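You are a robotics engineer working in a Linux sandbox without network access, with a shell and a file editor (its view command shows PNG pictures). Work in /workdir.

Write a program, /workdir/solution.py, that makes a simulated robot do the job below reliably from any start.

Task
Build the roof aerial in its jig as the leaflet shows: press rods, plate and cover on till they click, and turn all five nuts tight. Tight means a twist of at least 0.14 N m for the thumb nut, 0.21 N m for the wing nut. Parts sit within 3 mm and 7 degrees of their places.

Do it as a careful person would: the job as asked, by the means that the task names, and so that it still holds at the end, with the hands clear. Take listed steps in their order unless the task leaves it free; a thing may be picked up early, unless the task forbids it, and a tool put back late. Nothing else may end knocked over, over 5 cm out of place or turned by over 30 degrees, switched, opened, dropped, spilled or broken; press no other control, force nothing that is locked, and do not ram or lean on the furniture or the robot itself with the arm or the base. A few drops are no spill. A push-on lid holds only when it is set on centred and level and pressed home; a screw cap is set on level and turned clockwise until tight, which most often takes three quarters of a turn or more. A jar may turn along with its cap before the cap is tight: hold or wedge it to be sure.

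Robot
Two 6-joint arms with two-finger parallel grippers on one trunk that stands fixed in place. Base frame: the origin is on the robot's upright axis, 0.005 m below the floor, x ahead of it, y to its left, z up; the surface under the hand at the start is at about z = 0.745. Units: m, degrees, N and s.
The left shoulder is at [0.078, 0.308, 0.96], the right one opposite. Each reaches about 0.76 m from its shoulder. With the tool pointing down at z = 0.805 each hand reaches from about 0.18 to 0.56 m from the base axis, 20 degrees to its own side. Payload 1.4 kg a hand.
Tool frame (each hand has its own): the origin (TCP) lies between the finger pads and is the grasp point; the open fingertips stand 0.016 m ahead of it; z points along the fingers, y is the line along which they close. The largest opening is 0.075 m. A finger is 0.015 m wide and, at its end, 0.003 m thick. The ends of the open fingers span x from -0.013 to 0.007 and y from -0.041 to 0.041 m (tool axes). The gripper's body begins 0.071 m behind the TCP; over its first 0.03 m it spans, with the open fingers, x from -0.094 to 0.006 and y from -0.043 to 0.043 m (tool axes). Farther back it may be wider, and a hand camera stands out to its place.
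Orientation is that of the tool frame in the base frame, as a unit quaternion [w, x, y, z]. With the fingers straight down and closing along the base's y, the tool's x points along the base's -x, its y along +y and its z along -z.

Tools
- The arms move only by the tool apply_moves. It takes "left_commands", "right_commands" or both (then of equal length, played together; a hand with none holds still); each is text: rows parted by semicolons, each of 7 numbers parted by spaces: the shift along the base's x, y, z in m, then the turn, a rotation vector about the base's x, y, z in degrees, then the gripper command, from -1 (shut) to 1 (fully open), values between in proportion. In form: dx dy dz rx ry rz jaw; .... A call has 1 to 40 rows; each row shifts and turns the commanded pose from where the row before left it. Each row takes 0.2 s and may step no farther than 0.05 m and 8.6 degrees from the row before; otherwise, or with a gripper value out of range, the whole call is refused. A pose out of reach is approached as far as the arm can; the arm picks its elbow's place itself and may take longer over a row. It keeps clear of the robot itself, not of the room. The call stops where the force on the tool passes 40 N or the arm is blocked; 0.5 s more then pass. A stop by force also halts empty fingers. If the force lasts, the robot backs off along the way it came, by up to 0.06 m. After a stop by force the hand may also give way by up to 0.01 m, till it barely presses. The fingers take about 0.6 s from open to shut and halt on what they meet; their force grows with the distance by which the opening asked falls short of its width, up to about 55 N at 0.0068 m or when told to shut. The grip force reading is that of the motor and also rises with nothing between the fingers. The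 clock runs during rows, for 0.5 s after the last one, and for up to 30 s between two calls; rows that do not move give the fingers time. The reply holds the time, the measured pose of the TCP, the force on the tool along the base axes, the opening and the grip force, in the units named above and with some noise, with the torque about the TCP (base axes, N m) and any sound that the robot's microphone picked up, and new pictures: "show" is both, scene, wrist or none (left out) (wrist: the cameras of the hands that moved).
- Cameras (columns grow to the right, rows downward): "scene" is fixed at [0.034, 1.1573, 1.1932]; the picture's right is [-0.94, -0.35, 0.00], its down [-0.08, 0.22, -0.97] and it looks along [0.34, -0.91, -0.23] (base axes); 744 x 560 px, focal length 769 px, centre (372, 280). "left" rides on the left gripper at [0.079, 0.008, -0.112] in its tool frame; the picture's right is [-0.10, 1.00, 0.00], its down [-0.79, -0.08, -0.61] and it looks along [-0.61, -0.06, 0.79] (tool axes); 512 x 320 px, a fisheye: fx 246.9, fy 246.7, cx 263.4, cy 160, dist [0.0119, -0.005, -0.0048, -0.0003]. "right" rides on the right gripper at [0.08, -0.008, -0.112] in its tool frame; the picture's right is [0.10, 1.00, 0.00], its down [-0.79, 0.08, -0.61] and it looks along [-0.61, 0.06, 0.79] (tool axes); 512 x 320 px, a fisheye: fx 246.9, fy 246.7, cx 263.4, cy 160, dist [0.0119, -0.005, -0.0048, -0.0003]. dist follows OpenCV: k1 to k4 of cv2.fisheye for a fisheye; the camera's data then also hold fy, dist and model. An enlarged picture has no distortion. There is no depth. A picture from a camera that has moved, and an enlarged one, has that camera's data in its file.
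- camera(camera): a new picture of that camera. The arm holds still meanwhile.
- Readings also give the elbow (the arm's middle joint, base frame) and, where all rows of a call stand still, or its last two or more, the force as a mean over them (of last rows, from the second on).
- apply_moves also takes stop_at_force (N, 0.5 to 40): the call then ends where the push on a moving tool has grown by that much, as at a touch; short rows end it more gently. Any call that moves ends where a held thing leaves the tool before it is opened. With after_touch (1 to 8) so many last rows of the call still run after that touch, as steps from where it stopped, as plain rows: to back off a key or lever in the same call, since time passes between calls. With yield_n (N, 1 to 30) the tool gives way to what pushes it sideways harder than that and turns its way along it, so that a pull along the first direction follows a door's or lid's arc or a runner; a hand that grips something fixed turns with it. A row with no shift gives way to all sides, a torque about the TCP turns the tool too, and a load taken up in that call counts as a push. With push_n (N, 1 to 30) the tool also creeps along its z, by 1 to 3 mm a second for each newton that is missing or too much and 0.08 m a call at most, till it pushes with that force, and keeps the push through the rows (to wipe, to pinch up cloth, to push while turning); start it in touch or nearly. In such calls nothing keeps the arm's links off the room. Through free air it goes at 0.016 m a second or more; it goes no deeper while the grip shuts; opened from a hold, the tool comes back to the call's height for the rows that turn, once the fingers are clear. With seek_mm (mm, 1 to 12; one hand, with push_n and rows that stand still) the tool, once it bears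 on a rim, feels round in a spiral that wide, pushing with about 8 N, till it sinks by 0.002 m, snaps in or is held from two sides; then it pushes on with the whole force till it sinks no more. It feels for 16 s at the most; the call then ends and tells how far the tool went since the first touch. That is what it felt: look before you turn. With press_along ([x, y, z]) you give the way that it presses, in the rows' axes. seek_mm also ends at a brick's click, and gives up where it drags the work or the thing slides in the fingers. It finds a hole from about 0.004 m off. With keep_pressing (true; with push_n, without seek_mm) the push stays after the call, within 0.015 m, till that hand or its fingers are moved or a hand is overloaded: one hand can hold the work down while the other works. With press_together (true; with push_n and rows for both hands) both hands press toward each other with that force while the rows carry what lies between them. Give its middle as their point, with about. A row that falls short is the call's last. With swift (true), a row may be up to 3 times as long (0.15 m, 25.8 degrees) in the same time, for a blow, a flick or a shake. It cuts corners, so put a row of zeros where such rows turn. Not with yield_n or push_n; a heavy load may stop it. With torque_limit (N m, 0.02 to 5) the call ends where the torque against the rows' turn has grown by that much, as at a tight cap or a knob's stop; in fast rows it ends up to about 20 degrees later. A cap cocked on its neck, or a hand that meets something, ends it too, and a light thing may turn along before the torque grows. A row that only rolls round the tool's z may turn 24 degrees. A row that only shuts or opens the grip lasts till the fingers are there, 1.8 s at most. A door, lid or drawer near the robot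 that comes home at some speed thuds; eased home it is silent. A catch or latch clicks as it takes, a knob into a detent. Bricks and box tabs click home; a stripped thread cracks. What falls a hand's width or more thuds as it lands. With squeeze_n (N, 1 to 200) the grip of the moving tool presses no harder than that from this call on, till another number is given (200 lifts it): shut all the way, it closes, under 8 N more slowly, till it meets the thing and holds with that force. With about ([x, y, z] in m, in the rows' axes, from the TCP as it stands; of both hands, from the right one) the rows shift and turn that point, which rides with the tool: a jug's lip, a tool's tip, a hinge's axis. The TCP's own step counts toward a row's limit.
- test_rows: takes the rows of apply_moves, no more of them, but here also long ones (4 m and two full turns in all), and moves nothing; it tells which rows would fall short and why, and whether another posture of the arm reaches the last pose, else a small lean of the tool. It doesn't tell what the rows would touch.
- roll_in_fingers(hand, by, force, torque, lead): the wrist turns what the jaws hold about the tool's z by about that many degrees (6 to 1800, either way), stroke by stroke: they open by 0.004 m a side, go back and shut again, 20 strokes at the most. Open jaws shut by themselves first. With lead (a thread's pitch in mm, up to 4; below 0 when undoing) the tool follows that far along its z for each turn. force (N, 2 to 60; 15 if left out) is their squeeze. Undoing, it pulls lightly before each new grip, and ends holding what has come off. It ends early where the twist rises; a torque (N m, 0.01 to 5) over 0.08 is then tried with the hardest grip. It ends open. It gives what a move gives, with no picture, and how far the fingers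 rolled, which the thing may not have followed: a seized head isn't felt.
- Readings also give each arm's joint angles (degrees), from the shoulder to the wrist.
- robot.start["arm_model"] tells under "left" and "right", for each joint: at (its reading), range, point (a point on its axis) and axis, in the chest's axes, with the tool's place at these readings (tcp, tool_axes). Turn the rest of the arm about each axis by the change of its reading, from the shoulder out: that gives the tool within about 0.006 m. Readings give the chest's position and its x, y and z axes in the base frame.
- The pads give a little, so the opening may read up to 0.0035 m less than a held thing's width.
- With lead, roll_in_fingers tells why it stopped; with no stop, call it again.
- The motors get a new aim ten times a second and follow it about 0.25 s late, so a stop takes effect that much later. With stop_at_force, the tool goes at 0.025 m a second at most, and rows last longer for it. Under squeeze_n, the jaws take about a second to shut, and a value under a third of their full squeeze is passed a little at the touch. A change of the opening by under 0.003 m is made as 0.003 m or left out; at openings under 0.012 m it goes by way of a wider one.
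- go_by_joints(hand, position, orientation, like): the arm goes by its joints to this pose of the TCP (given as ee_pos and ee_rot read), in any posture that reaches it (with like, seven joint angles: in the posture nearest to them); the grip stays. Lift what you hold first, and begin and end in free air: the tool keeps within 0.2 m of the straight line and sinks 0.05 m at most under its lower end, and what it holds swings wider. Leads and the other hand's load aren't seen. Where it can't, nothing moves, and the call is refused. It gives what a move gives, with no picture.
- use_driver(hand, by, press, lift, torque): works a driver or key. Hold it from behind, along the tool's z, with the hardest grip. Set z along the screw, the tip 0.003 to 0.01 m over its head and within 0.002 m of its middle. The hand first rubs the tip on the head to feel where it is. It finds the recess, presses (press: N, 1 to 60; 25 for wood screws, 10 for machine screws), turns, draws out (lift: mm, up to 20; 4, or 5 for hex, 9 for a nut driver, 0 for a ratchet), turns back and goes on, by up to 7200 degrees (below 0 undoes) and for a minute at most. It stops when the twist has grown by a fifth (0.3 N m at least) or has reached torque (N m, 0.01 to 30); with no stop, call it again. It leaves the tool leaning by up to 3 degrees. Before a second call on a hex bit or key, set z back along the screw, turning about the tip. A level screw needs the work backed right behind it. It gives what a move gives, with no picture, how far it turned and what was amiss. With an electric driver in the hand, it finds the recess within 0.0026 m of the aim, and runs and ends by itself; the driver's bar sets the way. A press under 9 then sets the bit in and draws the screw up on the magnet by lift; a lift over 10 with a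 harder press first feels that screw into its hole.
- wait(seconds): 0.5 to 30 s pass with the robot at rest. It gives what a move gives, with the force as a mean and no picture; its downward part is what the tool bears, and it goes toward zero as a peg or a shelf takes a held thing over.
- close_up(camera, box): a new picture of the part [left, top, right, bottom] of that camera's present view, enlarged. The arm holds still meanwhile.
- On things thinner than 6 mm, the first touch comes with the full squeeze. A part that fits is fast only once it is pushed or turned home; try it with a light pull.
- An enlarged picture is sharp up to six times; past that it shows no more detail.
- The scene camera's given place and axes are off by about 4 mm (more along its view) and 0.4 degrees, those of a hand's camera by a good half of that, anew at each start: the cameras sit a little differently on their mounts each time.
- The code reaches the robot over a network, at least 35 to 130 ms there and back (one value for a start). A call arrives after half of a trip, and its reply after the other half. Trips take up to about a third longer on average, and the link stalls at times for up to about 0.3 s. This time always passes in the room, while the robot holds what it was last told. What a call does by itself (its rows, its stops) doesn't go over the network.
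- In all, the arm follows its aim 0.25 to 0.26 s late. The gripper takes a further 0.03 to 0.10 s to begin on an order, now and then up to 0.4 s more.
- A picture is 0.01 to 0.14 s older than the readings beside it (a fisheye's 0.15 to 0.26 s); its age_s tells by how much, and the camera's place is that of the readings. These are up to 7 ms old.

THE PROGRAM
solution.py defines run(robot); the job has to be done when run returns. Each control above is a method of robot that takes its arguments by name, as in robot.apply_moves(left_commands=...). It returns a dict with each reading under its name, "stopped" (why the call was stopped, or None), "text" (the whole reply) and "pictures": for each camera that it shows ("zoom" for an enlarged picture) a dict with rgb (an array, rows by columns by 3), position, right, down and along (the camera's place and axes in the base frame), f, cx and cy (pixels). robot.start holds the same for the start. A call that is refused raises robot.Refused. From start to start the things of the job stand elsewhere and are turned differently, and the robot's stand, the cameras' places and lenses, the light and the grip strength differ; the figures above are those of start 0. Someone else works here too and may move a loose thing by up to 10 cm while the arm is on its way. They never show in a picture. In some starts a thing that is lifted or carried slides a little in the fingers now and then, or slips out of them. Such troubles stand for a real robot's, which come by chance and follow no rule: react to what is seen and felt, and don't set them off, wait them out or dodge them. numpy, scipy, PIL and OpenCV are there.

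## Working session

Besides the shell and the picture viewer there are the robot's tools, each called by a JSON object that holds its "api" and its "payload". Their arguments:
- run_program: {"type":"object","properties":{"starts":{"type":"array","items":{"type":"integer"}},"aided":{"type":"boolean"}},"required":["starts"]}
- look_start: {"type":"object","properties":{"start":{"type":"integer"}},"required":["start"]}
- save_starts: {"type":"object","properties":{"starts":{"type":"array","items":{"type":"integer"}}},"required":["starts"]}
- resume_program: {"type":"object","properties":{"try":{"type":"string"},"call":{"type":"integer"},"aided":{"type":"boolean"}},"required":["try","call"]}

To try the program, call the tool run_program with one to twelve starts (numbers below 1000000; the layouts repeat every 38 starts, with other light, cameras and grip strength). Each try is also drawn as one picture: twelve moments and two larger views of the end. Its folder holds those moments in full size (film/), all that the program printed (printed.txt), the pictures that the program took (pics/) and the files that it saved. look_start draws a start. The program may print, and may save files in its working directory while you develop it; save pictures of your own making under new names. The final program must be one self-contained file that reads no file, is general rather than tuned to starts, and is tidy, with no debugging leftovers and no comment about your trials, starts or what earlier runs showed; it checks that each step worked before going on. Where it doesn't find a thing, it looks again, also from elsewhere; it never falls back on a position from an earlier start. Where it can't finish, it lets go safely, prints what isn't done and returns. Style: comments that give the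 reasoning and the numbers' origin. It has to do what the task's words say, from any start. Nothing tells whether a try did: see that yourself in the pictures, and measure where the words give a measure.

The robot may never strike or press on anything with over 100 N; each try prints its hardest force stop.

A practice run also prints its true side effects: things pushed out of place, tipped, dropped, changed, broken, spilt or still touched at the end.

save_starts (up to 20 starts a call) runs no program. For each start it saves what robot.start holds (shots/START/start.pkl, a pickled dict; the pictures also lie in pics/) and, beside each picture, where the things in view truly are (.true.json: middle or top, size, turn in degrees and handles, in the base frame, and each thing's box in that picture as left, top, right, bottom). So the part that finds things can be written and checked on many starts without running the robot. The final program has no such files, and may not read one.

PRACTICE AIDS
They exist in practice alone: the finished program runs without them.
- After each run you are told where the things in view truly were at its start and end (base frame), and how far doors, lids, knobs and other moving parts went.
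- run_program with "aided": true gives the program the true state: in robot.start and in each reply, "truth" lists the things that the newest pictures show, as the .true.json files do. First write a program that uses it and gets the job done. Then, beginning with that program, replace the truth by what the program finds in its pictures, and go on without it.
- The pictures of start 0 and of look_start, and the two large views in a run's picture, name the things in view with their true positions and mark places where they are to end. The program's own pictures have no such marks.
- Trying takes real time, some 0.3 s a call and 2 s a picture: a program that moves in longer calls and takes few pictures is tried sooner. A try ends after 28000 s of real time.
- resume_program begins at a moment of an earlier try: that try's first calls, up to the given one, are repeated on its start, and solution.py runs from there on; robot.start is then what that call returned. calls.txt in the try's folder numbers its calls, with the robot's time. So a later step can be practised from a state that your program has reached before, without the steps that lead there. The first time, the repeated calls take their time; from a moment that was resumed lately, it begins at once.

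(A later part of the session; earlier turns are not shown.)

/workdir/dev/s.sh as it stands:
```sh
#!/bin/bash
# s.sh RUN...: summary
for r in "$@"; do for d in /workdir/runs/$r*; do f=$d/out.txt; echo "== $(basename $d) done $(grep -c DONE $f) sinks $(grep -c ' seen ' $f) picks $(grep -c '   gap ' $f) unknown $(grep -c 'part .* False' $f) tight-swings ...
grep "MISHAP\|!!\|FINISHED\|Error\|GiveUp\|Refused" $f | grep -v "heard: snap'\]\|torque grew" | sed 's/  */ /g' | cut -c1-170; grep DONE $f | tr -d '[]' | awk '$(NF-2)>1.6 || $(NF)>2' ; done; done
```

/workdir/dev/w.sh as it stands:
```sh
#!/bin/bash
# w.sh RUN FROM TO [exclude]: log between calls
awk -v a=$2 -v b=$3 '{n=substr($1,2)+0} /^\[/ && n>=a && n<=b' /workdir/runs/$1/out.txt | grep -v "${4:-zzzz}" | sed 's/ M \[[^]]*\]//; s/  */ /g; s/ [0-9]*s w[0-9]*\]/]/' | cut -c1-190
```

{"api": "run_program", "payload": {"starts": [120,121,122,123,124,126,127,128,129,130,131,132], "aided": true}}

```text
start 120: the program ran to its end; ended at 2345 s after 1640 calls; force stops 0; side effects: none; picture: runs/056_start120/film.png
truly, at the start (base frame, m): dipole loop middle [0.459, -0.428, 0.772], turned -85.0 degrees; balun board middle [0.544, 0.163, 0.773], turned 5.0 degrees; reflector grid middle [0.466, -0.507, 0.814], turned 95.0 degrees; nylon washer middle [0.364, -0.249, 0.768], turned -85.0 degrees; mast saddle middle [0.528, -0.295, 0.763], turned -85.0 degrees; mast strap middle [0.59, -0.29, 0.775], turned -85.0 degrees; short director rod middle [0.31, 0.32, 0.769], turned -85.0 degrees; short director rod middle [0.486, 0.259, 0.769], turned -85.0 degrees; medium director rod middle [0.27, 0.206, 0.764], turned -112.0 degrees; medium director rod middle [0.624, 0.231, 0.764],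 turned -58.0 degrees; medium director rod middle [0.28, 0.406, 0.754], turned -85.0 degrees; long director rod middle [0.313, 0.282, 0.769], turned -85.0 degrees; long director rod middle [0.52, 0.363, 0.764], turned 91.0 degrees; terminal plate middle [0.3, 0.103, 0.773], turned -176.0 degrees; thumb nut middle [0.35, -0.053, 0.764], turned -67.0 degrees; thumb nut middle [0.274, -0.133, 0.764], turned 84.0 degrees
truly, at the end (base frame, m): dipole loop middle [0.432, -0.113, 0.812], turned -85.0 degrees; balun board middle [0.431, -0.092, 0.818], turned -83.0 degrees; reflector grid middle [0.441, -0.208, 0.846], turned -85.0 degrees; nylon washer middle [0.442, -0.23, 0.808], turned -145.0 degrees; mast saddle middle [0.448, -0.315, 0.809], turned 95.0 degrees; mast strap middle [0.449, -0.314, 0.825], turned -85.0 degrees; short director rod middle [0.41, 0.154, 0.804], turned -85.0 degrees; short director rod middle [0.407, 0.192, 0.804], turned -86.0 degrees; medium director rod middle [0.413, 0.116, 0.804], turned 95.0 degrees; medium director rod middle [0.42, 0.04, 0.804], turned 95.0 degrees; medium director rod middle [0.416, 0.078, 0.804], turned 95.0 degrees; long director rod middle [0.423, 0.002, 0.804], turned -86.0 degrees; long director rod middle [0.426, -0.036, 0.804], turned 95.0 degrees; terminal plate middle [0.431, -0.091, 0.808], turned 95.0 degrees; thumb nut middle [0.452, -0.09, 0.822], turned -108.0 degrees; thumb nut middle [0.41, -0.093, 0.822], turned -113.0 degrees
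At the medium rod: it has moved.

start 121: the program ran to its end; ended at 2444 s after 1607 calls; force stops 0; side effects: none; picture: runs/056_start121/film.png
truly, at the start (base frame, m): dipole loop middle [0.518, -0.409, 0.761], turned -83.0 degrees; balun board middle [0.582, 0.185, 0.762], turned 7.0 degrees; reflector grid middle [0.527, -0.488, 0.803], turned 97.0 degrees; nylon washer middle [0.416, -0.233, 0.757], turned -83.0 degrees; mast saddle middle [0.582, -0.274, 0.752], turned -83.0 degrees; mast strap middle [0.644, -0.266, 0.764], turned -83.0 degrees; short director rod middle [0.342, 0.333, 0.758], turned -83.0 degrees; short director rod middle [0.52, 0.278, 0.758], turned -83.0 degrees; medium director rod middle [0.526, 0.391, 0.753], turned -85.0 degrees; medium director rod middle [0.516, 0.316, 0.758], turned -83.0 degrees; medium director rod middle [0.327, 0.395, 0.753], turned 104.0 degrees; long director rod middle [0.347, 0.295, 0.758], turned -83.0 degrees; long director rod middle [0.645, 0.293, 0.753], turned 158.0 degrees; terminal plate middle [0.328, 0.167, 0.762], turned 116.0 degrees; thumb nut middle [0.554, -0.011, 0.753], turned -20.0 degrees; terminal cover middle [0.356, 0.019, 0.76], turned 155.0 degrees
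truly, at the end (base frame, m): dipole loop middle [0.48, -0.096, 0.8], turned -84.0 degrees; balun board middle [0.476, -0.074, 0.806], turned -83.0 degrees; reflector grid middle [0.491, -0.189, 0.835], turned -83.0 degrees; nylon washer middle [0.494, -0.211, 0.797], turned -132.0 degrees; mast saddle middle [0.504, -0.297, 0.798], turned 97.0 degrees; mast strap middle [0.504, -0.297, 0.814], turned -83.0 degrees; short director rod middle [0.443, 0.208, 0.792], turned -83.0 degrees; short director rod middle [0.448, 0.17, 0.792], turned -83.0 degrees; medium director rod middle [0.462, 0.057, 0.792], turned 97.0 degrees; medium director rod middle [0.452, 0.133, 0.792], turned -83.0 degrees; medium director rod middle [0.457, 0.095, 0.792], turned -83.0 degrees; long director rod middle [0.466, 0.02, 0.792], turned -83.0 degrees; long director rod middle [0.471, -0.018, 0.792], turned 96.0 degrees; terminal plate middle [0.477, -0.074, 0.796], turned 97.0 degrees; thumb nut middle [0.498, -0.071, 0.81], turned -97.0 degrees; thumb nut middle [0.456, -0.076, 0.81], turned 80.0 degrees
At the thumb nut: it has moved.

start 122: the program ran to its end; ended at 1877 s after 1430 calls; force stops 0; side effects: ae cover is still touched; picture: runs/056_start122/film.png
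truly, at the start (base frame, m): dipole loop middle [0.483, -0.442, 0.759], turned -96.0 degrees; balun board middle [0.683, 0.121, 0.76], turned -6.0 degrees; reflector grid middle [0.474, -0.52, 0.801], turned 84.0 degrees; nylon washer middle [0.425, -0.247, 0.755], turned -96.0 degrees; mast saddle middle [0.577, -0.325, 0.75], turned -96.0 degrees; mast strap middle [0.639, -0.332, 0.762], turned -96.0 degrees; short director rod middle [0.484, 0.321, 0.756], turned -96.0 degrees; short director rod middle [0.645, 0.226, 0.756], turned -96.0 degrees; medium director rod middle [0.476, 0.245, 0.756], turned -96.0 degrees; medium director rod middle [0.649, 0.264, 0.756], turned -96.0 degrees; medium director rod middle [0.489, 0.359, 0.756], turned -96.0 degrees; long director rod middle [0.48, 0.283, 0.756], turned -96.0 degrees; long director rod middle [0.653, 0.302, 0.756], turned -96.0 degrees; terminal plate middle [0.411, 0.177, 0.76], turned 143.0 degrees; thumb nut middle [0.362, -0.043, 0.751], turned -98.0 degrees; thumb nut middle [0.502, -0.081, 0.751], turned 18.0 degrees
truly, at the end (base frame, m): dipole loop middle [0.519, -0.131, 0.805], turned -96.0 degrees; balun board middle [0.522, -0.109, 0.81], turned 84.0 degrees; reflector grid middle [0.474, -0.52, 0.801], turned 84.0 degrees; nylon washer middle [0.425, -0.247, 0.755], turned -96.0 degrees; mast saddle middle [0.577, -0.325, 0.75], turned -96.0 degrees; mast strap middle [0.639, -0.332, 0.762], turned -96.0 degrees; short director rod middle [0.554, 0.173, 0.79], turned -97.0 degrees; short director rod middle [0.549, 0.135, 0.791], turned -97.0 degrees; medium director rod middle [0.541, 0.06, 0.793], turned -97.0 degrees; medium director rod middle [0.536, 0.022, 0.794], turned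 -97.0 degrees; medium director rod middle [0.545, 0.097, 0.792], turned -97.0 degrees; long director rod middle [0.532, -0.016, 0.794], turned -96.0 degrees; long director rod middle [0.528, -0.054, 0.795], turned -97.0 degrees; terminal plate middle [0.522, -0.109, 0.8], turned 83.0 degrees; thumb nut middle [0.542, -0.111, 0.814], turned 144.0 degrees; thumb nut middle [0.501, -0.106, 0.814], turned -12.0 degrees
At the plate: held like this, the fingers are in its way.
At the cover: it doesn't go on.
At the cover: it doesn't go on.
At the cover: it doesn't go on.
At the cover: it doesn't go on.

start 123: the program ran to its end; ended at 2107 s after 1442 calls; force stops 0; side effects: none; picture: runs/056_start123/film.png
truly, at the start (base frame, m): dipole loop middle [0.452, -0.322, 0.76], turned -89.0 degrees; balun board middle [0.574, 0.263, 0.761], turned 1.0 degrees; reflector grid middle [0.453, -0.401, 0.802], turned 91.0 degrees; nylon washer middle [0.368, -0.137, 0.756], turned -89.0 degrees; mast saddle middle [0.529, -0.193, 0.751], turned -89.0 degrees; mast strap middle [0.591, -0.192, 0.762], turned -89.0 degrees; short director rod middle [0.35, 0.434, 0.757], turned -89.0 degrees; short director rod middle [0.522, 0.362, 0.757], turned -89.0 degrees; medium director rod middle [0.352, 0.358, 0.757], turned -89.0 degrees; medium director rod middle [0.521, 0.4, 0.757], turned -89.0 degrees; medium director rod middle [0.388, 0.475, 0.752], turned 78.0 degrees; long director rod middle [0.351, 0.396, 0.757], turned -89.0 degrees; long director rod middle [0.52, 0.438, 0.757], turned -89.0 degrees; terminal plate middle [0.304, 0.237, 0.761], turned 1.0 degrees; thumb nut middle [0.513, 0.104, 0.752], turned -91.0 degrees; thumb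 nut middle [0.409, 0.078, 0.752], turned -163.0 degrees
truly, at the end (base frame, m): dipole loop middle [0.445, -0.008, 0.799], turned -89.0 degrees; balun board middle [0.445, 0.014, 0.805], turned -88.0 degrees; reflector grid middle [0.447, -0.102, 0.834], turned -89.0 degrees; nylon washer middle [0.447, -0.124, 0.796], turned -88.0 degrees; mast saddle middle [0.448, -0.21, 0.797], turned -89.0 degrees; mast strap middle [0.448, -0.209, 0.812], turned -89.0 degrees; short director rod middle [0.439, 0.298, 0.791], turned -89.0 degrees; short director rod middle [0.439, 0.26, 0.791], turned -89.0 degrees; medium director rod middle [0.44, 0.222, 0.791], turned -89.0 degrees; medium director rod middle [0.441, 0.184, 0.791], turned -89.0 degrees; medium director rod middle [0.442, 0.146, 0.791], turned -89.0 degrees; long director rod middle [0.442, 0.108, 0.791], turned -89.0 degrees; long director rod middle [0.443, 0.07, 0.791], turned -89.0 degrees; terminal plate middle [0.444, 0.014, 0.795], turned 91.0 degrees; thumb nut middle [0.423, 0.014, 0.809], turned 158.0 degrees; thumb nut middle [0.465, 0.015, 0.809], turned -154.0 degrees
At the medium rod: it has moved.

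start 124: the program ran to its end; ended at 2306 s after 1622 calls; force stops 0; side effects: none; picture: runs/056_start124/film.png
truly, at the start (base frame, m): dipole loop middle [0.436, -0.426, 0.76], turned -87.0 degrees; balun board middle [0.535, 0.163, 0.761], turned 3.0 degrees; reflector grid middle [0.44, -0.505, 0.802], turned 93.0 degrees; nylon washer middle [0.344, -0.244, 0.756], turned -87.0 degrees; mast saddle middle [0.636, -0.374, 0.751], turned -107.0 degrees; mast strap middle [0.57, -0.291, 0.763], turned -87.0 degrees; short director rod middle [0.305, 0.325, 0.757], turned -87.0 degrees; short director rod middle [0.479, 0.26, 0.757], turned -87.0 degrees; medium director rod middle [0.309, 0.249, 0.757], turned -87.0 degrees; medium director rod middle [0.477, 0.298, 0.757], turned -87.0 degrees; medium director rod middle [0.254, 0.413, 0.743], turned 66.0 degrees; long director rod middle [0.307, 0.287, 0.757], turned -87.0 degrees; long director rod middle [0.457, 0.419, 0.746], turned 93.0 degrees; terminal plate middle [0.29, 0.13, 0.761], turned 51.0 degrees; thumb nut middle [0.356, -0.072, 0.752], turned 95.0 degrees; thumb nut middle [0.318, -0.086, 0.752], turned -138.0 degrees
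truly, at the end (base frame, m): dipole loop middle [0.416, -0.112, 0.799], turned -86.0 degrees; balun board middle [0.415, -0.09, 0.805], turned -86.0 degrees; reflector grid middle [0.422, -0.206, 0.834], turned -87.0 degrees; nylon washer middle [0.423, -0.227, 0.796], turned -132.0 degrees; mast saddle middle [0.428, -0.313, 0.797], turned -87.0 degrees; mast strap middle [0.428, -0.313, 0.813], turned -87.0 degrees; short director rod middle [0.401, 0.156, 0.791], turned -86.0 degrees; short director rod middle [0.398, 0.194, 0.791], turned -86.0 degrees; medium director rod middle [0.405, 0.08, 0.791], turned -87.0 degrees; medium director rod middle [0.403, 0.118, 0.791], turned -87.0 degrees; medium director rod middle [0.407, 0.042, 0.791], turned 93.0 degrees; long director rod middle [0.41, 0.004, 0.791], turned -87.0 degrees; long director rod middle [0.412, -0.034, 0.791], turned 93.0 degrees; terminal plate middle [0.415, -0.09, 0.795], turned -86.0 degrees; thumb nut middle [0.394, -0.091, 0.809], turned -78.0 degrees; thumb nut middle [0.436, -0.089, 0.809], turned 84.0 degrees
At the medium rod: it has moved.

start 126: the program ran to its end; ended at 2310 s after 1486 calls; force stops 0; side effects: none; picture: runs/056_start126/film.png
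truly, at the start (base frame, m): dipole loop middle [0.456, -0.258, 0.777], turned -86.0 degrees; balun board middle [0.552, 0.332, 0.778], turned 4.0 degrees; reflector grid middle [0.462, -0.337, 0.819], turned 94.0 degrees; nylon washer middle [0.364, -0.077, 0.773], turned -86.0 degrees; mast saddle middle [0.528, -0.126, 0.768], turned -86.0 degrees; mast strap middle [0.589, -0.122, 0.78], turned -86.0 degrees; short director rod middle [0.321, 0.493, 0.774], turned -86.0 degrees; short director rod middle [0.471, 0.544, 0.769], turned 87.0 degrees; medium director rod middle [0.326, 0.417, 0.774], turned -86.0 degrees; medium director rod middle [0.493, 0.466, 0.774], turned -86.0 degrees; medium director rod middle [0.318, 0.531, 0.774], turned -86.0 degrees; long director rod middle [0.323, 0.455, 0.774], turned -86.0 degrees; long director rod middle [0.626, 0.438, 0.769], turned -155.0 degrees; terminal plate middle [0.319, 0.317, 0.778], turned 17.0 degrees; thumb nut middle [0.55, 0.142, 0.769], turned 97.0 degrees; thumb nut middle [0.457, 0.084, 0.769], turned -134.0 degrees
truly, at the end (base frame, m): dipole loop middle [0.435, 0.055, 0.817], turned -86.0 degrees; balun board middle [0.434, 0.077, 0.823], turned -86.0 degrees; reflector grid middle [0.441, -0.039, 0.851], turned -87.0 degrees; nylon washer middle [0.443, -0.06, 0.813], turned -100.0 degrees; mast saddle middle [0.448, -0.146, 0.814], turned 94.0 degrees; mast strap middle [0.448, -0.146, 0.83], turned -86.0 degrees; short director rod middle [0.415, 0.361, 0.809], turned -86.0 degrees; short director rod middle [0.418, 0.323, 0.809], turned -87.0 degrees; medium director rod middle [0.425, 0.209, 0.809], turned -86.0 degrees; medium director rod middle [0.423, 0.247, 0.809], turned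 -86.0 degrees; medium director rod middle [0.42, 0.285, 0.809], turned -86.0 degrees; long director rod middle [0.428, 0.171, 0.809], turned -87.0 degrees; long director rod middle [0.43, 0.133, 0.809], turned 93.0 degrees; terminal plate middle [0.434, 0.077, 0.813], turned 93.0 degrees; thumb nut middle [0.413, 0.076, 0.827], turned 10.0 degrees; terminal cover middle [0.434, 0.077, 0.828], turned 94.0 degrees
At the short rod: it has slipped from the fingers.
At the short rod: it has fallen.
At the medium rod: it has moved.
At the long rod: the fingers missed it.

start 127: the program ran to its end; ended at 2162 s after 1558 calls; force stops 0; side effects: none; picture: runs/056_start127/film.png
truly, at the start (base frame, m): dipole loop middle [0.396, -0.425, 0.778], turned -92.0 degrees; balun board middle [0.548, 0.152, 0.779], turned -2.0 degrees; reflector grid middle [0.393, -0.504, 0.82], turned 88.0 degrees; nylon washer middle [0.321, -0.236, 0.774], turned -92.0 degrees; mast saddle middle [0.606, -0.385, 0.769], turned 93.0 degrees; mast strap middle [0.541, -0.303, 0.78], turned -92.0 degrees; short director rod middle [0.333, 0.335, 0.775], turned -92.0 degrees; short director rod middle [0.501, 0.412, 0.766], turned 88.0 degrees; medium director rod middle [0.331, 0.259, 0.775], turned -92.0 degrees; medium director rod middle [0.502, 0.292, 0.775], turned -92.0 degrees; medium director rod middle [0.289, 0.377, 0.77], turned -92.0 degrees; long director rod middle [0.332, 0.297, 0.775], turned -92.0 degrees; long director rod middle [0.626, 0.255, 0.77], turned -2.0 degrees; terminal plate middle [0.277, 0.14, 0.779], turned -2.0 degrees; thumb nut middle [0.515, -0.003, 0.77], turned 174.0 degrees; thumb nut middle [0.431, -0.041, 0.77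], turned 10.0 degrees
truly, at the end (base frame, m): dipole loop middle [0.404, -0.112, 0.817], turned -92.0 degrees; balun board middle [0.405, -0.09, 0.823], turned -91.0 degrees; reflector grid middle [0.402, -0.206, 0.852], turned -91.0 degrees; nylon washer middle [0.401, -0.227, 0.814], turned -155.0 degrees; mast saddle middle [0.399, -0.313, 0.815], turned 88.0 degrees; mast strap middle [0.398, -0.313, 0.83], turned -92.0 degrees; short director rod middle [0.414, 0.195, 0.809], turned -92.0 degrees; short director rod middle [0.413, 0.157, 0.809], turned 88.0 degrees; medium director rod middle [0.412, 0.119, 0.809], turned -93.0 degrees; medium director rod middle [0.411, 0.081, 0.809], turned -92.0 degrees; medium director rod middle [0.41, 0.043, 0.809], turned 88.0 degrees; long director rod middle [0.408, 0.005, 0.809], turned -92.0 degrees; long director rod middle [0.407, -0.033, 0.809], turned 88.0 degrees; terminal plate middle [0.405, -0.089, 0.813], turned -92.0 degrees; thumb nut middle [0.384, -0.089, 0.827], turned 160.0 degrees; terminal cover middle [0.405, -0.089, 0.828], turned -92.0 degrees

start 128: the program ran to its end; ended at 2160 s after 1456 calls; force stops 0; side effects: none; picture: runs/056_start128/film.png
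truly, at the start (base frame, m): dipole loop middle [0.391, -0.261, 0.772], turned -88.0 degrees; balun board middle [0.505, 0.326, 0.773], turned 2.0 degrees; reflector grid middle [0.394, -0.34, 0.814], turned 92.0 degrees; nylon washer middle [0.304, -0.077, 0.768], turned -88.0 degrees; mast saddle middle [0.466, -0.131, 0.763], turned -88.0 degrees; mast strap middle [0.528, -0.129, 0.775], turned -88.0 degrees; short director rod middle [0.552, 0.384, 0.764], turned -173.0 degrees; short director rod middle [0.452, 0.424, 0.769], turned -88.0 degrees; medium director rod middle [0.282, 0.418, 0.769], turned -88.0 degrees; medium director rod middle [0.45, 0.462, 0.769], turned -88.0 degrees; medium director rod middle [0.278, 0.532, 0.769], turned -88.0 degrees; long director rod middle [0.28, 0.456, 0.769], turned -88.0 degrees; long director rod middle [0.512, 0.585, 0.758], turned 92.0 degrees; terminal plate middle [0.228, 0.305, 0.773], turned 130.0 degrees; thumb nut middle [0.508, 0.241, 0.764], turned -88.0 degrees; thumb nut middle [0.408, 0.101, 0.764], turned -5.0 degrees
truly, at the end (base frame, m): dipole loop middle [0.38, 0.053, 0.811], turned -88.0 degrees; balun board middle [0.379, 0.075, 0.817], turned -88.0 degrees; reflector grid middle [0.383, -0.042, 0.846], turned -89.0 degrees; nylon washer middle [0.383, -0.063, 0.808], turned -58.0 degrees; mast saddle middle [0.386, -0.149, 0.809], turned 92.0 degrees; mast strap middle [0.386, -0.149, 0.825], turned 92.0 degrees; short director rod middle [0.371, 0.321, 0.803], turned -88.0 degrees; short director rod middle [0.369, 0.359, 0.803], turned -88.0 degrees; medium director rod middle [0.374, 0.207, 0.803], turned -88.0 degrees; medium director rod middle [0.373, 0.245, 0.803], turned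 -88.0 degrees; medium director rod middle [0.372, 0.283, 0.803], turned -88.0 degrees; long director rod middle [0.376, 0.169, 0.803], turned -88.0 degrees; long director rod middle [0.377, 0.131, 0.803], turned 92.0 degrees; terminal plate middle [0.379, 0.075, 0.807], turned 92.0 degrees; thumb nut middle [0.358, 0.074, 0.821], turned 58.0 degrees; terminal cover middle [0.379, 0.075, 0.822], turned 92.0 degrees
At the balun: the fingers missed it.
At the balun: the fingers missed it.
At the thumb nut: it has slipped from the fingers.
At the thumb nut: it has fallen.

start 129: the program ran to its end; ended at 2489 s after 1693 calls; force stops 0; side effects: none; picture: runs/056_start129/film.png
truly, at the start (base frame, m): dipole loop middle [0.506, -0.319, 0.769], turned -91.0 degrees; balun board middle [0.647, 0.262, 0.77], turned -1.0 degrees; reflector grid middle [0.505, -0.398, 0.811], turned 89.0 degrees; nylon washer middle [0.428, -0.131, 0.765], turned -91.0 degrees; mast saddle middle [0.587, -0.192, 0.76], turned -91.0 degrees; mast strap middle [0.649, -0.193, 0.771], turned -91.0 degrees; short director rod middle [0.575, 0.496, 0.761], turned 45.0 degrees; short director rod middle [0.715, 0.314, 0.761], turned 35.0 degrees; medium director rod middle [0.428, 0.364, 0.766], turned -91.0 degrees; medium director rod middle [0.598, 0.401, 0.766], turned -91.0 degrees; medium director rod middle [0.387, 0.505, 0.761], turned -11.0 degrees; long director rod middle [0.428, 0.402, 0.766], turned -91.0 degrees; long director rod middle [0.599, 0.439, 0.766], turned -91.0 degrees; terminal plate middle [0.394, 0.29, 0.77], turned -87.0 degrees; thumb nut middle [0.469, 0.019, 0.761], turned -178.0 degrees; thumb nut middle [0.552, 0.107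, 0.761], turned 9.0 degrees
truly, at the end (base frame, m): dipole loop middle [0.508, -0.004, 0.808], turned -91.0 degrees; balun board middle [0.508, 0.018, 0.814], turned -90.0 degrees; reflector grid middle [0.508, -0.099, 0.843], turned -91.0 degrees; nylon washer middle [0.507, -0.12, 0.805], turned -89.0 degrees; mast saddle middle [0.507, -0.206, 0.806], turned -91.0 degrees; mast strap middle [0.507, -0.205, 0.821], turned -91.0 degrees; short director rod middle [0.512, 0.302, 0.8], turned -91.0 degrees; short director rod middle [0.512, 0.264, 0.8], turned -91.0 degrees; medium director rod middle [0.511, 0.226, 0.8], turned -91.0 degrees; medium director rod middle [0.511, 0.188, 0.8], turned -91.0 degrees; medium director rod middle [0.511, 0.15, 0.8], turned 89.0 degrees; long director rod middle [0.51, 0.112, 0.8], turned -91.0 degrees; long director rod middle [0.51, 0.074, 0.8], turned -91.0 degrees; terminal plate middle [0.509, 0.018, 0.804], turned -91.0 degrees; thumb nut middle [0.53, 0.018, 0.818], turned -77.0 degrees; thumb nut middle [0.488, 0.018, 0.818], turned -53.0 degrees

start 130: the program ran to its end; ended at 2689 s after 1693 calls; force stops 1, the hardest at 40 N; side effects: none; picture: runs/056_start130/film.png
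truly, at the start (base frame, m): dipole loop middle [0.443, -0.373, 0.768], turned -84.0 degrees; balun board middle [0.516, 0.22, 0.769], turned 6.0 degrees; reflector grid middle [0.451, -0.452, 0.81], turned 96.0 degrees; nylon washer middle [0.343, -0.196, 0.764], turned -84.0 degrees; mast saddle middle [0.509, -0.239, 0.759], turned -84.0 degrees; mast strap middle [0.57, -0.232, 0.771], turned -84.0 degrees; short director rod middle [0.279, 0.372, 0.765], turned -84.0 degrees; short director rod middle [0.577, 0.294, 0.76], turned -17.0 degrees; medium director rod middle [0.287, 0.296, 0.765], turned -84.0 degrees; medium director rod middle [0.452, 0.352, 0.765], turned -84.0 degrees; medium director rod middle [0.275, 0.41, 0.765], turned -84.0 degrees; long director rod middle [0.283, 0.334, 0.765], turned -84.0 degrees; long director rod middle [0.448, 0.39, 0.765], turned -84.0 degrees; terminal plate middle [0.274, 0.168, 0.769], turned -48.0 degrees; thumb nut middle [0.337, 0.008, 0.76], turned -32.0 degrees; thumb nut middle [0.462, 0.038, 0.76], turned -42.0 degrees
truly, at the end (base frame, m): dipole loop middle [0.409, -0.061, 0.807], turned -84.0 degrees; balun board middle [0.407, -0.039, 0.813], turned -84.0 degrees; reflector grid middle [0.419, -0.155, 0.842], turned -84.0 degrees; nylon washer middle [0.421, -0.176, 0.804], turned -131.0 degrees; mast saddle middle [0.43, -0.262, 0.805], turned -83.0 degrees; mast strap middle [0.43, -0.262, 0.821], turned -84.0 degrees; short director rod middle [0.378, 0.244, 0.799], turned -85.0 degrees; short director rod middle [0.382, 0.206, 0.799], turned 96.0 degrees; medium director rod middle [0.394, 0.093, 0.799], turned -84.0 degrees; medium director rod middle [0.386, 0.168, 0.799], turned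 -84.0 degrees; medium director rod middle [0.39, 0.13, 0.799], turned -84.0 degrees; long director rod middle [0.402, 0.017, 0.799], turned -84.0 degrees; long director rod middle [0.398, 0.055, 0.799], turned -84.0 degrees; terminal plate middle [0.407, -0.039, 0.803], turned 96.0 degrees; thumb nut middle [0.428, -0.037, 0.817], turned 78.0 degrees; thumb nut middle [0.386, -0.041, 0.817], turned 39.0 degrees
At the dipole: it has slipped from the fingers.
At the dipole: it has fallen.
At the dipole: it sits askew.
At the dipole: the fingers missed it.
At the dipole: it has moved.

start 131: the program ran to its end; ended at 2241 s after 1624 calls; force stops 0; side effects: none; picture: runs/056_start131/film.png
truly, at the start (base frame, m): dipole loop middle [0.384, -0.438, 0.775], turned -91.0 degrees; balun board middle [0.528, 0.141, 0.776], turned -1.0 degrees; reflector grid middle [0.383, -0.517, 0.817], turned 89.0 degrees; nylon washer middle [0.307, -0.25, 0.771], turned -91.0 degrees; mast saddle middle [0.466, -0.313, 0.766], turned -91.0 degrees; mast strap middle [0.528, -0.314, 0.777], turned -91.0 degrees; short director rod middle [0.311, 0.321, 0.772], turned -91.0 degrees; short director rod middle [0.48, 0.242, 0.772], turned -91.0 degrees; medium director rod middle [0.568, 0.363, 0.767], turned -96.0 degrees; medium director rod middle [0.481, 0.28, 0.772], turned -91.0 degrees; medium director rod middle [0.348, 0.369, 0.767], turned 97.0 degrees; long director rod middle [0.268, 0.244, 0.767], turned -134.0 degrees; long director rod middle [0.481, 0.318, 0.772], turned -91.0 degrees; terminal plate middle [0.258, 0.126, 0.776], turned -1.0 degrees; thumb nut middle [0.527, 0.056, 0.767], turned -91.0 degrees; thumb nut middle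 [0.362, -0.043, 0.767], turned 176.0 degrees
truly, at the end (base frame, m): dipole loop middle [0.389, -0.125, 0.814], turned -91.0 degrees; balun board middle [0.389, -0.102, 0.82], turned -91.0 degrees; reflector grid middle [0.387, -0.22, 0.849], turned -91.0 degrees; nylon washer middle [0.387, -0.24, 0.811], turned -91.0 degrees; mast saddle middle [0.386, -0.325, 0.812], turned -91.0 degrees; mast strap middle [0.386, -0.326, 0.827], turned 89.0 degrees; short director rod middle [0.393, 0.144, 0.806], turned -91.0 degrees; short director rod middle [0.394, 0.182, 0.806], turned -91.0 degrees; medium director rod middle [0.392, 0.068, 0.806], turned 89.0 degrees; medium director rod middle [0.393, 0.106, 0.806], turned -91.0 degrees; medium director rod middle [0.392, 0.03, 0.806], turned 89.0 degrees; long director rod middle [0.39, -0.046, 0.806], turned 89.0 degrees; long director rod middle [0.391, -0.008, 0.806], turned -91.0 degrees; terminal plate middle [0.389, -0.102, 0.81], turned -91.0 degrees; thumb nut middle [0.41, -0.102, 0.824], turned -83.0 degrees; terminal cover middle [0.389, -0.102, 0.825], turned -91.0 degrees
At the cover: it doesn't go on.

start 132: the program ran to its end; ended at 2791 s after 1839 calls; force stops 0; side effects: none; picture: runs/056_start132/film.png
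truly, at the start (base frame, m): dipole loop middle [0.498, -0.328, 0.764], turned -94.0 degrees; balun board middle [0.672, 0.244, 0.765], turned -4.0 degrees; reflector grid middle [0.493, -0.407, 0.806], turned 86.0 degrees; nylon washer middle [0.431, -0.136, 0.76], turned -94.0 degrees; mast saddle middle [0.33, -0.202, 0.755], turned -100.0 degrees; mast strap middle [0.648, -0.211, 0.766], turned -94.0 degrees; short director rod middle [0.464, 0.434, 0.761], turned -94.0 degrees; short director rod middle [0.629, 0.347, 0.761], turned -94.0 degrees; medium director rod middle [0.459, 0.358, 0.761], turned -94.0 degrees; medium director rod middle [0.631, 0.385, 0.761], turned -94.0 degrees; medium director rod middle [0.467, 0.472, 0.761], turned -94.0 degrees; long director rod middle [0.496, 0.513, 0.746], turned 86.0 degrees; long director rod middle [0.709, 0.481, 0.756], turned 103.0 degrees; terminal plate middle [0.424, 0.277, 0.765], turned -106.0 degrees; thumb nut middle [0.659, 0.059, 0.756], turned -46.0 degrees; thumb nut middle [0.667, 0.133, 0.756], turned -131.0 degrees
truly, at the end (base frame, m): dipole loop middle [0.519, -0.013, 0.803], turned -93.0 degrees; balun board middle [0.52, 0.009, 0.809], turned -93.0 degrees; reflector grid middle [0.513, -0.108, 0.838], turned -94.0 degrees; nylon washer middle [0.512, -0.129, 0.8], turned -168.0 degrees; mast saddle middle [0.505, -0.215, 0.801], turned -94.0 degrees; mast strap middle [0.505, -0.215, 0.816], turned -94.0 degrees; short director rod middle [0.54, 0.292, 0.795], turned -94.0 degrees; short director rod middle [0.537, 0.254, 0.795], turned -94.0 degrees; medium director rod middle [0.535, 0.216, 0.795], turned -94.0 degrees; medium director rod middle [0.53, 0.141, 0.795],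 turned -94.0 degrees; medium director rod middle [0.532, 0.178, 0.795], turned -94.0 degrees; long director rod middle [0.527, 0.103, 0.795], turned 86.0 degrees; long director rod middle [0.525, 0.065, 0.795], turned 86.0 degrees; terminal plate middle [0.521, 0.009, 0.799], turned -94.0 degrees; thumb nut middle [0.5, 0.01, 0.813], turned -177.0 degrees; thumb nut middle [0.542, 0.007, 0.813], turned 85.0 degrees
At the thumb nut: it has moved.
At the wing nut: the fingers missed it.
```

```bash
cd /workdir/dev; ./s.sh 056 | cut -c1-150 | head -90
```

```text
== 056_start120 done 20 sinks 38 picks 33 unknown 0 tight-swings 27
[234 356s w1139] MISHAP it has moved 
[1640 2345s w5083] FINISHED
== 056_start121 done 20 sinks 24 picks 28 unknown 0 tight-swings 24
[668 989s w2267] MISHAP it has moved 
[1264 1966s w4489] !! apply_moves ['stopped in row 1 (right hand): the held thing left the tool; the commanded pose is now the measured one']
[1607 2444s w5459] FINISHED
== 056_start122 done 12 sinks 75 picks 23 unknown 0 tight-swings 0
[556 789s w1795] MISHAP held like this, the fingers are in its way 
[1043 1437s w3507] MISHAP it doesn't go on 
[1155 1567s w3973] MISHAP it doesn't go on 
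[1273 1700s w4496] MISHAP it doesn't go on 
[1394 1834s w4956] MISHAP it doesn't go on 
 if time.time()>DEV.limit or os.path.exists('/workdir/STOP'): raise RuntimeError('time limit')
RuntimeError: time limit
== 056_start123 done 20 sinks 31 picks 30 unknown 0 tight-swings 11
[161 232s w843] MISHAP it has moved 
[1442 2107s w4607] FINISHED
== 056_start124 done 20 sinks 30 picks 29 unknown 0 tight-swings 32
[198 301s w1143] MISHAP it has moved 
[1622 2306s w5596] FINISHED
== 056_start126 done 20 sinks 26 picks 30 unknown 0 tight-swings 12
[168 286s w976] !! apply_moves ['stopped in row 7 (left hand): the held thing left the tool; the commanded pose is now the measured one']
[168 286s w976] MISHAP it has slipped from the fingers 
[169 287s w977] MISHAP it has fallen 
[287 450s w1458] MISHAP it has moved 
[462 860s w2461] MISHAP the fingers missed it 
[1486 2310s w5701] FINISHED
== 056_start127 done 20 sinks 25 picks 30 unknown 0 tight-swings 20
[1558 2162s w5000] FINISHED
== 056_start128 done 20 sinks 23 picks 33 unknown 0 tight-swings 7
[541 762s w1698] MISHAP the fingers missed it 
[549 774s w1710] MISHAP the fingers missed it 
[677 973s w2352] !! apply_moves ['stopped in row 7 (left hand): the held thing left the tool; the commanded pose is now the measured one']
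[677 973s w2352] MISHAP it has slipped from the fingers 
[678 974s w2353] MISHAP it has fallen 
[1456 2160s w5224] FINISHED
== 056_start129 done 20 sinks 29 picks 30 unknown 0 tight-swings 15
[1693 2489s w5433] FINISHED
== 056_start130 done 20 sinks 31 picks 32 unknown 0 tight-swings 20
[526 782s w1703] !! apply_moves ['stopped in row 6 (right hand): the held thing left the tool; the commanded pose is now the measured one']
[526 782s w1703] MISHAP it has slipped from the fingers 
[527 783s w1704] MISHAP it has fallen 
[564 850s w1910] MISHAP it sits askew 
[571 859s w1920] MISHAP the fingers missed it 
[573 860s w2005] MISHAP it has moved 
[857 1542s w4135] !! apply_moves ['stopped in row 1 (right hand): the force on the tool passed its limit at 40 N (the readings are from after the stop
[1693 2689s w6691] FINISHED
== 056_start131 done 20 sinks 37 picks 30 unknown 0 tight-swings 24
[943 1296s w3549] MISHAP it doesn't go on 
[1624 2241s w5412] FINISHED
== 056_start132 done 20 sinks 35 picks 35 unknown 0 tight-swings 19
[640 998s w2146] MISHAP it has moved 
[1455 2243s w4928] !! apply_moves ['stopped in row 1 (right hand): the held thing left the tool; the commanded pose is now the measured one']
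[1701 2589s w5656] MISHAP the fingers missed it 
[1839 2791s w6053] FINISHED
```

View /workdir/runs/056_start122/film.png

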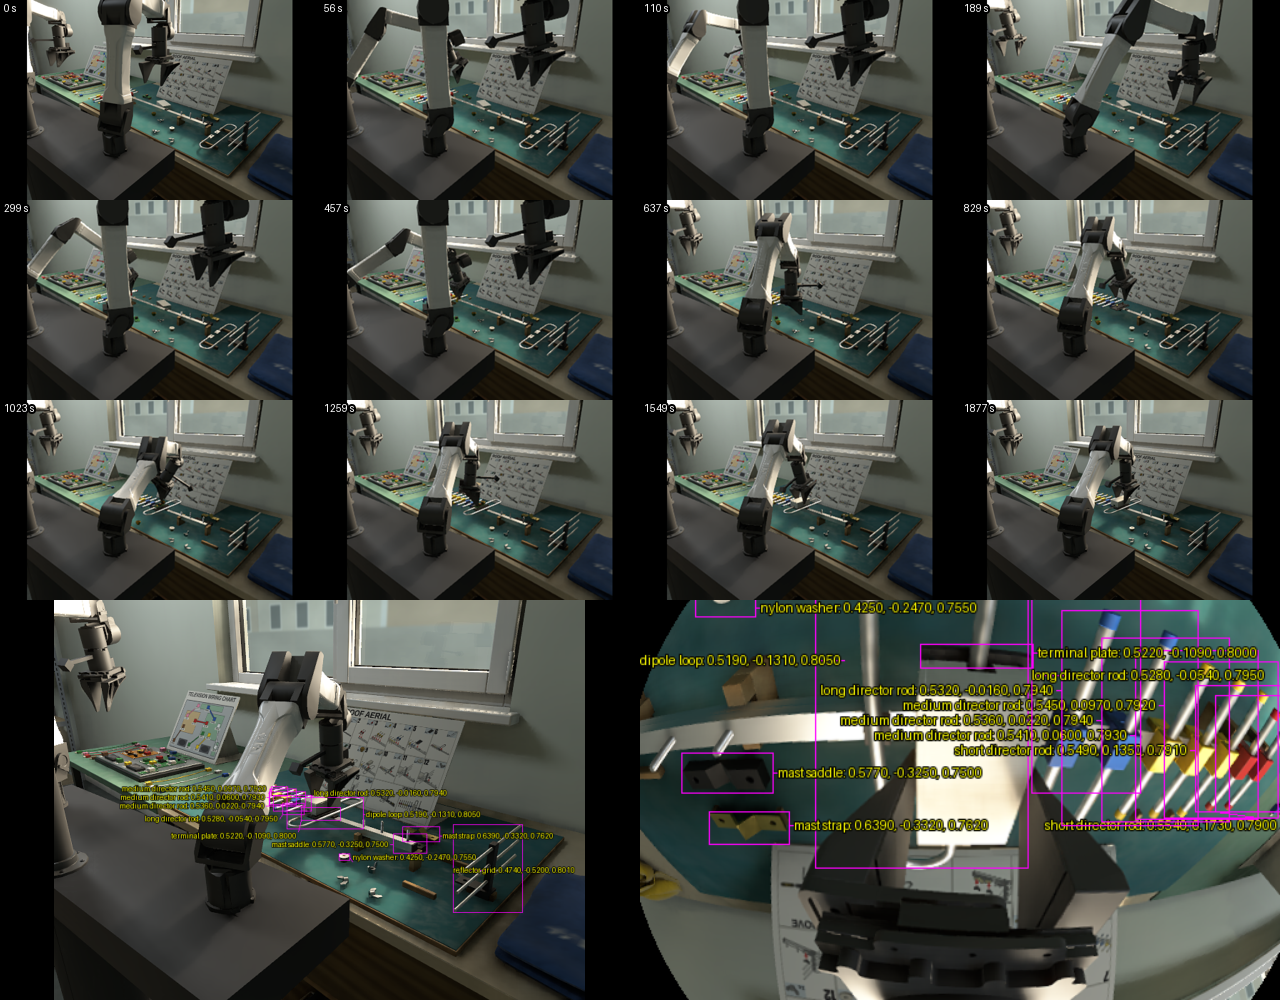

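```bash
cd /workdir/dev; grep -n "STEP\|DONE" ../runs/056_start122/out.txt | tail -14 | sed 's/  */ /g'; ./w.sh 056_start122 925 975 "settle\|swing\|plan" | cut -c1-140 | head -90
```

```text
451:[443 626s w1540] STEP 6 long rod
506:[503 714s w1678] DONE long rod [0.3 0.9 0.4]
507:[503 714s w1678] STEP 7 plate
602:[606 846s w1874] DONE plate [0.2 0.1 0.7]
603:[606 846s w1874] STEP 8 dipole
642:[648 898s w1952] DONE dipole [0.5 0.8 0.9]
643:[648 898s w1952] STEP 9 balun
671:[668 926s w1987] DONE balun [0.5 0.8 0.6]
672:[668 926s w1987] STEP 10 thumb nut
870:[806 1128s w2569] DONE thumb nut [0.6 0.3 0.5]
871:[806 1128s w2569] STEP 11 thumb nut
1048:[927 1307s w3039] DONE thumb nut [0.3 0.9 0.1]
1049:[927 1307s w3039] STEP 12 cover
1502: b.take_step(STEPS[k:])
[927] fit 434 r jig sc 0.71 len 109 d [ 0.2 -2.9 5.6] [-0.2 -0. 0.3] sur 4.68
[927] fit 435 r plate sc 0.81 len 269 d [-0.5 0.9 1.2] [-0.1 -0.3 -0.3] sur 2.22
[927] fit 436 r balun sc 0.77 len 155 d [ 0. -0.2 0.7] [-0.1 -0. 0.1] sur 2.36
[927] fit 437 r thumb nut sc 0.81 len 138 d [-2.1 1.3 0. ] [-0. -0. 0.5] sur 5.23
[927] tight [ 0.1 0.3 0.9 0.1 -0.1 -45.5]
[927] DONE thumb nut [0.3 0.9 0.1]
[927] STEP 12 cover
[930] fit 438 r cover sc 0.82 len 366 d [1.6 0.7 0.9] [ 0.1 0.1 -0.1] sur 2.85
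[933] gap 49.3 50.0 55.2
[933] lift [0. 0. 3.] [ 0. 0. 41.]
[935] fit 439 r cover held sc 0.78 len 273 d [-1.3 -0.9 -0.5] [ 0.2 -0.2 0.4] sur 1.69
[937] fit 440 r jig sc 0.41 len 73 d [ 0.3 -1.2 0.6] [-0. -0. -0.] sur None
[937] fit 441 r plate sc 0.68 len 64 d [ 1.1 -0.3 0.7] [ 0.1 0.3 -0.1] sur 2.1
[937] fit 442 r balun sc 0.62 len 30 d [ 0.9 -0.3 0.5] [-0.1 0.1 0.3] sur 2.88
[937] fit 443 r cover held sc 0.83 len 276 d [-0.2 0. 0. ] [-0.1 -0.1 -0.1] sur 0.74
[939] fit 444 r jig sc 0.26 len 73 d [ 0. -0.5 0.3] [-0. -0. -0.] sur None
[939] fit 445 r plate sc 0.7 len 83 d [ 2. -0.1 1.2] [-0.2 0.8 0.4] sur 6.49
[939] fit 446 r balun sc 0.0 len 0 d [-0. 0. 0.] [0. 0. 0.] sur None
[939] fit 447 r cover held sc 0.8 len 270 d [-0.2 -0. -0.3] [ 0.1 -0.8 -0.3] sur 3.56
[939] seen [-2.6 -0.7 8.3 -0.1 -0. -0.3] F [-0.2, -0.7, 0.6] gap 49.3
[945] sink 0 [-0.8 -1.3 6.2 -0.3 0.2 0.2] F [-1.0, -0.6, 4.3] gap 49.3
[948] fit 448 r jig sc 0.27 len 76 d [-0.3 -0.7 0.1] [ 0. 0. -0.] sur None
[948] fit 449 r plate sc 0.69 len 83 d [ 1.2 -0.4 0.6] [-0.2 0.4 0.4] sur 3.93
[948] fit 450 r balun sc 0.0 len 0 d [ 0. -0. 0.] [0. 0. 0.] sur None
[948] fit 451 r cover held sc 0.8 len 268 d [-0.3 -0. -0.1] [ 0. -0.5 -0.1] sur 2.67
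[948] seen [-2.4 -1.1 7.4 -0.4 0.2 0.2] F [-2.8, -0.3, -0.6] gap 49.3
[954] sink 0 [-1.3 -0.6 6.2 -0.1 0.4 0.1] F [-1.2, -0.2, 5.2] gap 49.3
[957] fit 452 r jig sc 0.45 len 76 d [ 0.7 -1.5 1.5] [-0.1 -0. 0. ] sur None
[957] fit 453 r plate sc 0.74 len 85 d [-0.5 -0.5 0.2] [-0.1 0.2 0.5] sur 2.37
[957] fit 454 r balun sc 0.0 len 0 d [ 0. 0. -0.] [0. 0. 0.] sur None
[957] fit 455 r cover held sc 0.79 len 276 d [0.1 0. 0.1] [-0.1 0.3 0. ] sur 1.5
[957] seen [-0.5 -0.2 8.9 -0.1 0.4 0. ] F [3.3, 0.5, 1.3] gap 49.3
[963] sink 0 [ 0.9 -1.7 6.3 -0.4 -0.3 0. ] F [-1.2, 0.0, 6.1] gap 49.3
[966] fit 456 r jig sc 0.25 len 73 d [ 0.1 -0.3 0.3] [-0. -0. 0.] sur None
[966] fit 457 r plate sc 0.72 len 83 d [ 2. -0.5 1.5] [-0. 0.9 0.3] sur 6.95
[966] fit 458 r balun sc 0.0 len 0 d [0. 0. 0.] [0. 0. 0.] sur None
[966] fit 459 r cover held sc 0.82 len 270 d [-0. 0. 0.1] [-0.1 0.8 0.1] sur 3.14
[966] seen [-1.6 0. 6.8 -0.5 0. 0.3] F [4.1, 0.6, -0.8] gap 49.3
[972] sink 0 [-0.9 -0.4 4.8 0. 0.3 0.1] F [-1.8, 0.1, 2.6] gap 49.3
[975] fit 460 r jig sc 0.63 len 79 d [ 1. -0.6 2.3] [-0.3 -0.1 0.2] sur 4.33
[975] fit 461 r plate sc 0.79 len 75 d [-0.1 0.2 0.5] [-0.2 0.4 0.3] sur 1.71
[975] fit 462 r balun sc 0.0 len 0 d [-0. -0. 0.] [0. 0. 0.] sur None
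[975] fit 463 r cover held sc 0.8 len 268 d [-0.2 -0. -0.1] [-0. -0.1 -0.1] sur 1.39
[975] seen [-1. 0.3 3.8 0.2 0.4 -0.1] F [1.8, -0.4, -0.7] gap 49.3
```

```bash
cd /workdir/dev; ./w.sh 056_start122 895 927 "settle\|swing\|plan\|plate sc\|balun sc" | cut -c1-150; grep "jig sc" ../runs/056_start122/out.txt | sed 's/ M \[[^]]*\]//; s/  */ /g; s/ [0-9]*s w[0-9]*\]/]/' | awk '{n=substr($1,2)+0} n>500 && n<930' | grep -E "sur ([4-9]|[1-9][0-9]|None)" | cut -c1-120; grep -A3 "^92[3-6]" ../runs/056_start122/calls.txt | cut -c1-420 | head
```

```text
[895] stroke right -310 220 22.4 5.0
[897] fit 418 r jig sc 0.79 len 97 d [-0.1 -0.7 0.2] [0. 0. 0.] sur 1.17
[897] fit 419 r plate sc 0.82 len 321 d [-0.1 -0. -0.1] [-0.2 0.1 0.1] sur 0.8
[897] fit 420 r balun sc 0.72 len 168 d [-0.1 0.2 -0.1] [0.3 0.2 0.2] sur 1.9
[897] fit 421 r thumb nut sc 0.78 len 140 d [ 0.1 -0.1 0.3] [-0. -0. 0.7] sur 0.63
[897] nut [ 0.6 -0.3 1.8 0.1 -0.1 34.3]
[898] down [-0.5 0.6 -3.6] [-0.3, -1.1, -1.0]
[900] !! apply_moves ['stopped in row 4 (right hand): the torque grew by the amount asked; the commanded pose is now the measured one']
[900] twist 220.0 66.65 [ 1.2 -2.5 -0.5] [3.4, 2.2, 5.0] Mz -0.03 20.4
[901] twist 8 5.52 [-1.1 0.9 -0.2] [-1.3, 0.3, 3.7] Mz 0.41 20.3
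[904] fit 422 r jig sc 0.47 len 79 d [2.3 0.3 1.4] [-0. -0.1 0.1] sur None
[904] fit 423 r plate sc 0.67 len 275 d [0.7 0.9 2.6] [-0.8 0.1 -0.6] sur 4.11
[904] fit 424 r balun sc 0.73 len 144 d [1.2 0.1 0.2] [-0.1 0.1 -0.2] sur 4.33
[904] fit 425 r thumb nut sc 0.64 len 119 d [0.1 1.2 1.2] [ 0.1 0. -0.3] sur 3.83
[904] tight [ 0.7 -0.4 3.5 0.1 0. -38.1]
[904] stroke right -310 220 22.4 5.0
[907] fit 426 r jig sc 0.69 len 106 d [ 0.3 -1.5 6.8] [-0.1 -0. -0.1] sur 5.0
[907] fit 427 r plate sc 0.81 len 323 d [0.4 0.1 1.5] [-0.7 0. 0.2] sur 2.32
[907] fit 428 r balun sc 0.73 len 181 d [ 0.5 -0.1 -0.1] [0.2 0.3 0.1] sur 2.42
[907] fit 429 r thumb nut sc 0.77 len 140 d [ 0.5 -0.2 -0.1] [-0. -0. 0.4] sur 1.69
[907] nut [ 0.8 -0.4 3.2 0.1 -0. -37.9]
[910] down [ 0.1 0.1 -1. ] [4.2, 1.3, -0.2]
[912] twist 220.0 219.99 [-0.1 1.1 3.6] [2.2, 1.0, 3.6] Mz 0.05 20.6
[914] stroke right -310 220 22.4 5.0
[916] fit 430 r jig sc 0.62 len 101 d [-1.5 -0.3 1.8] [-0.1 0. -0.1] sur 2.74
[916] fit 431 r plate sc 0.74 len 322 d [0.3 0.4 3.7] [-0.4 0.6 0.2] sur 6.9
[916] fit 432 r balun sc 0.73 len 182 d [ 0.9 -0.3 0.3] [0.1 0.1 0. ] sur 2.44
[916] fit 433 r thumb nut sc 0.77 len 145 d [0.1 0.1 0.2] [-0.1 -0. 0. ] sur 0.51
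[916] nut [ 0.8 -0.4 2.7 0. -0.1 102.1]
[917] down [-0.4 -0. -0.6] [1.1, -0.8, -1.4]
[919] !! apply_moves ['stopped in row 8 (right hand): the torque grew by the amount asked; the commanded pose is now the measured one']
[919] twist 220.0 121.89 [ 0. -4.4 3.3] [-4.6, -3.1, -0.1] Mz -0.23 20.5
[920] twist 8 4.72 [0.8 1.2 0.4] [5.9, 3.0, 1.5] Mz 0.36 20.5
[921] twist 8 5.17 [ 0.7 0.1 -0.5] [3.4, 1.0, 3.1] Mz 0.19 20.3
[922] twist 8 5.69 [ 0.1 0.3 -0. ] [3.1, 0.9, 1.4] Mz 0.16 19.9
[923] twist 8 4.96 [-0.4 -0. 0.2] [3.4, 1.5, -0.1] Mz 0.32 19.7
[924] twist 8 4.52 [ 0.2 -0.1 0.4] [2.3, 1.3, -0.9] Mz 0.31 19.7
[927] fit 434 r jig sc 0.71 len 109 d [ 0.2 -2.9 5.6] [-0.2 -0. 0.3] sur 4.68
[927] fit 435 r plate sc 0.81 len 269 d [-0.5 0.9 1.2] [-0.1 -0.3 -0.3] sur 2.22
[927] fit 436 r balun sc 0.77 len 155 d [ 0. -0.2 0.7] [-0.1 -0. 0.1] sur 2.36
[927] fit 437 r thumb nut sc 0.81 len 138 d [-2.1 1.3 0. ] [-0. -0. 0.5] sur 5.23
[927] tight [ 0.1 0.3 0.9 0.1 -0.1 -45.5]
[927] DONE thumb nut [0.3 0.9 0.1]
[927] STEP 12 cover
923 1304.0 s apply_moves
924 1304.9 s apply_moves
925 1305.9 s apply_moves
926 1307.1 s apply_moves
927 1307.2 s close_up
928 1308.6 s go_by_joints
929 1311.5 s apply_moves
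```

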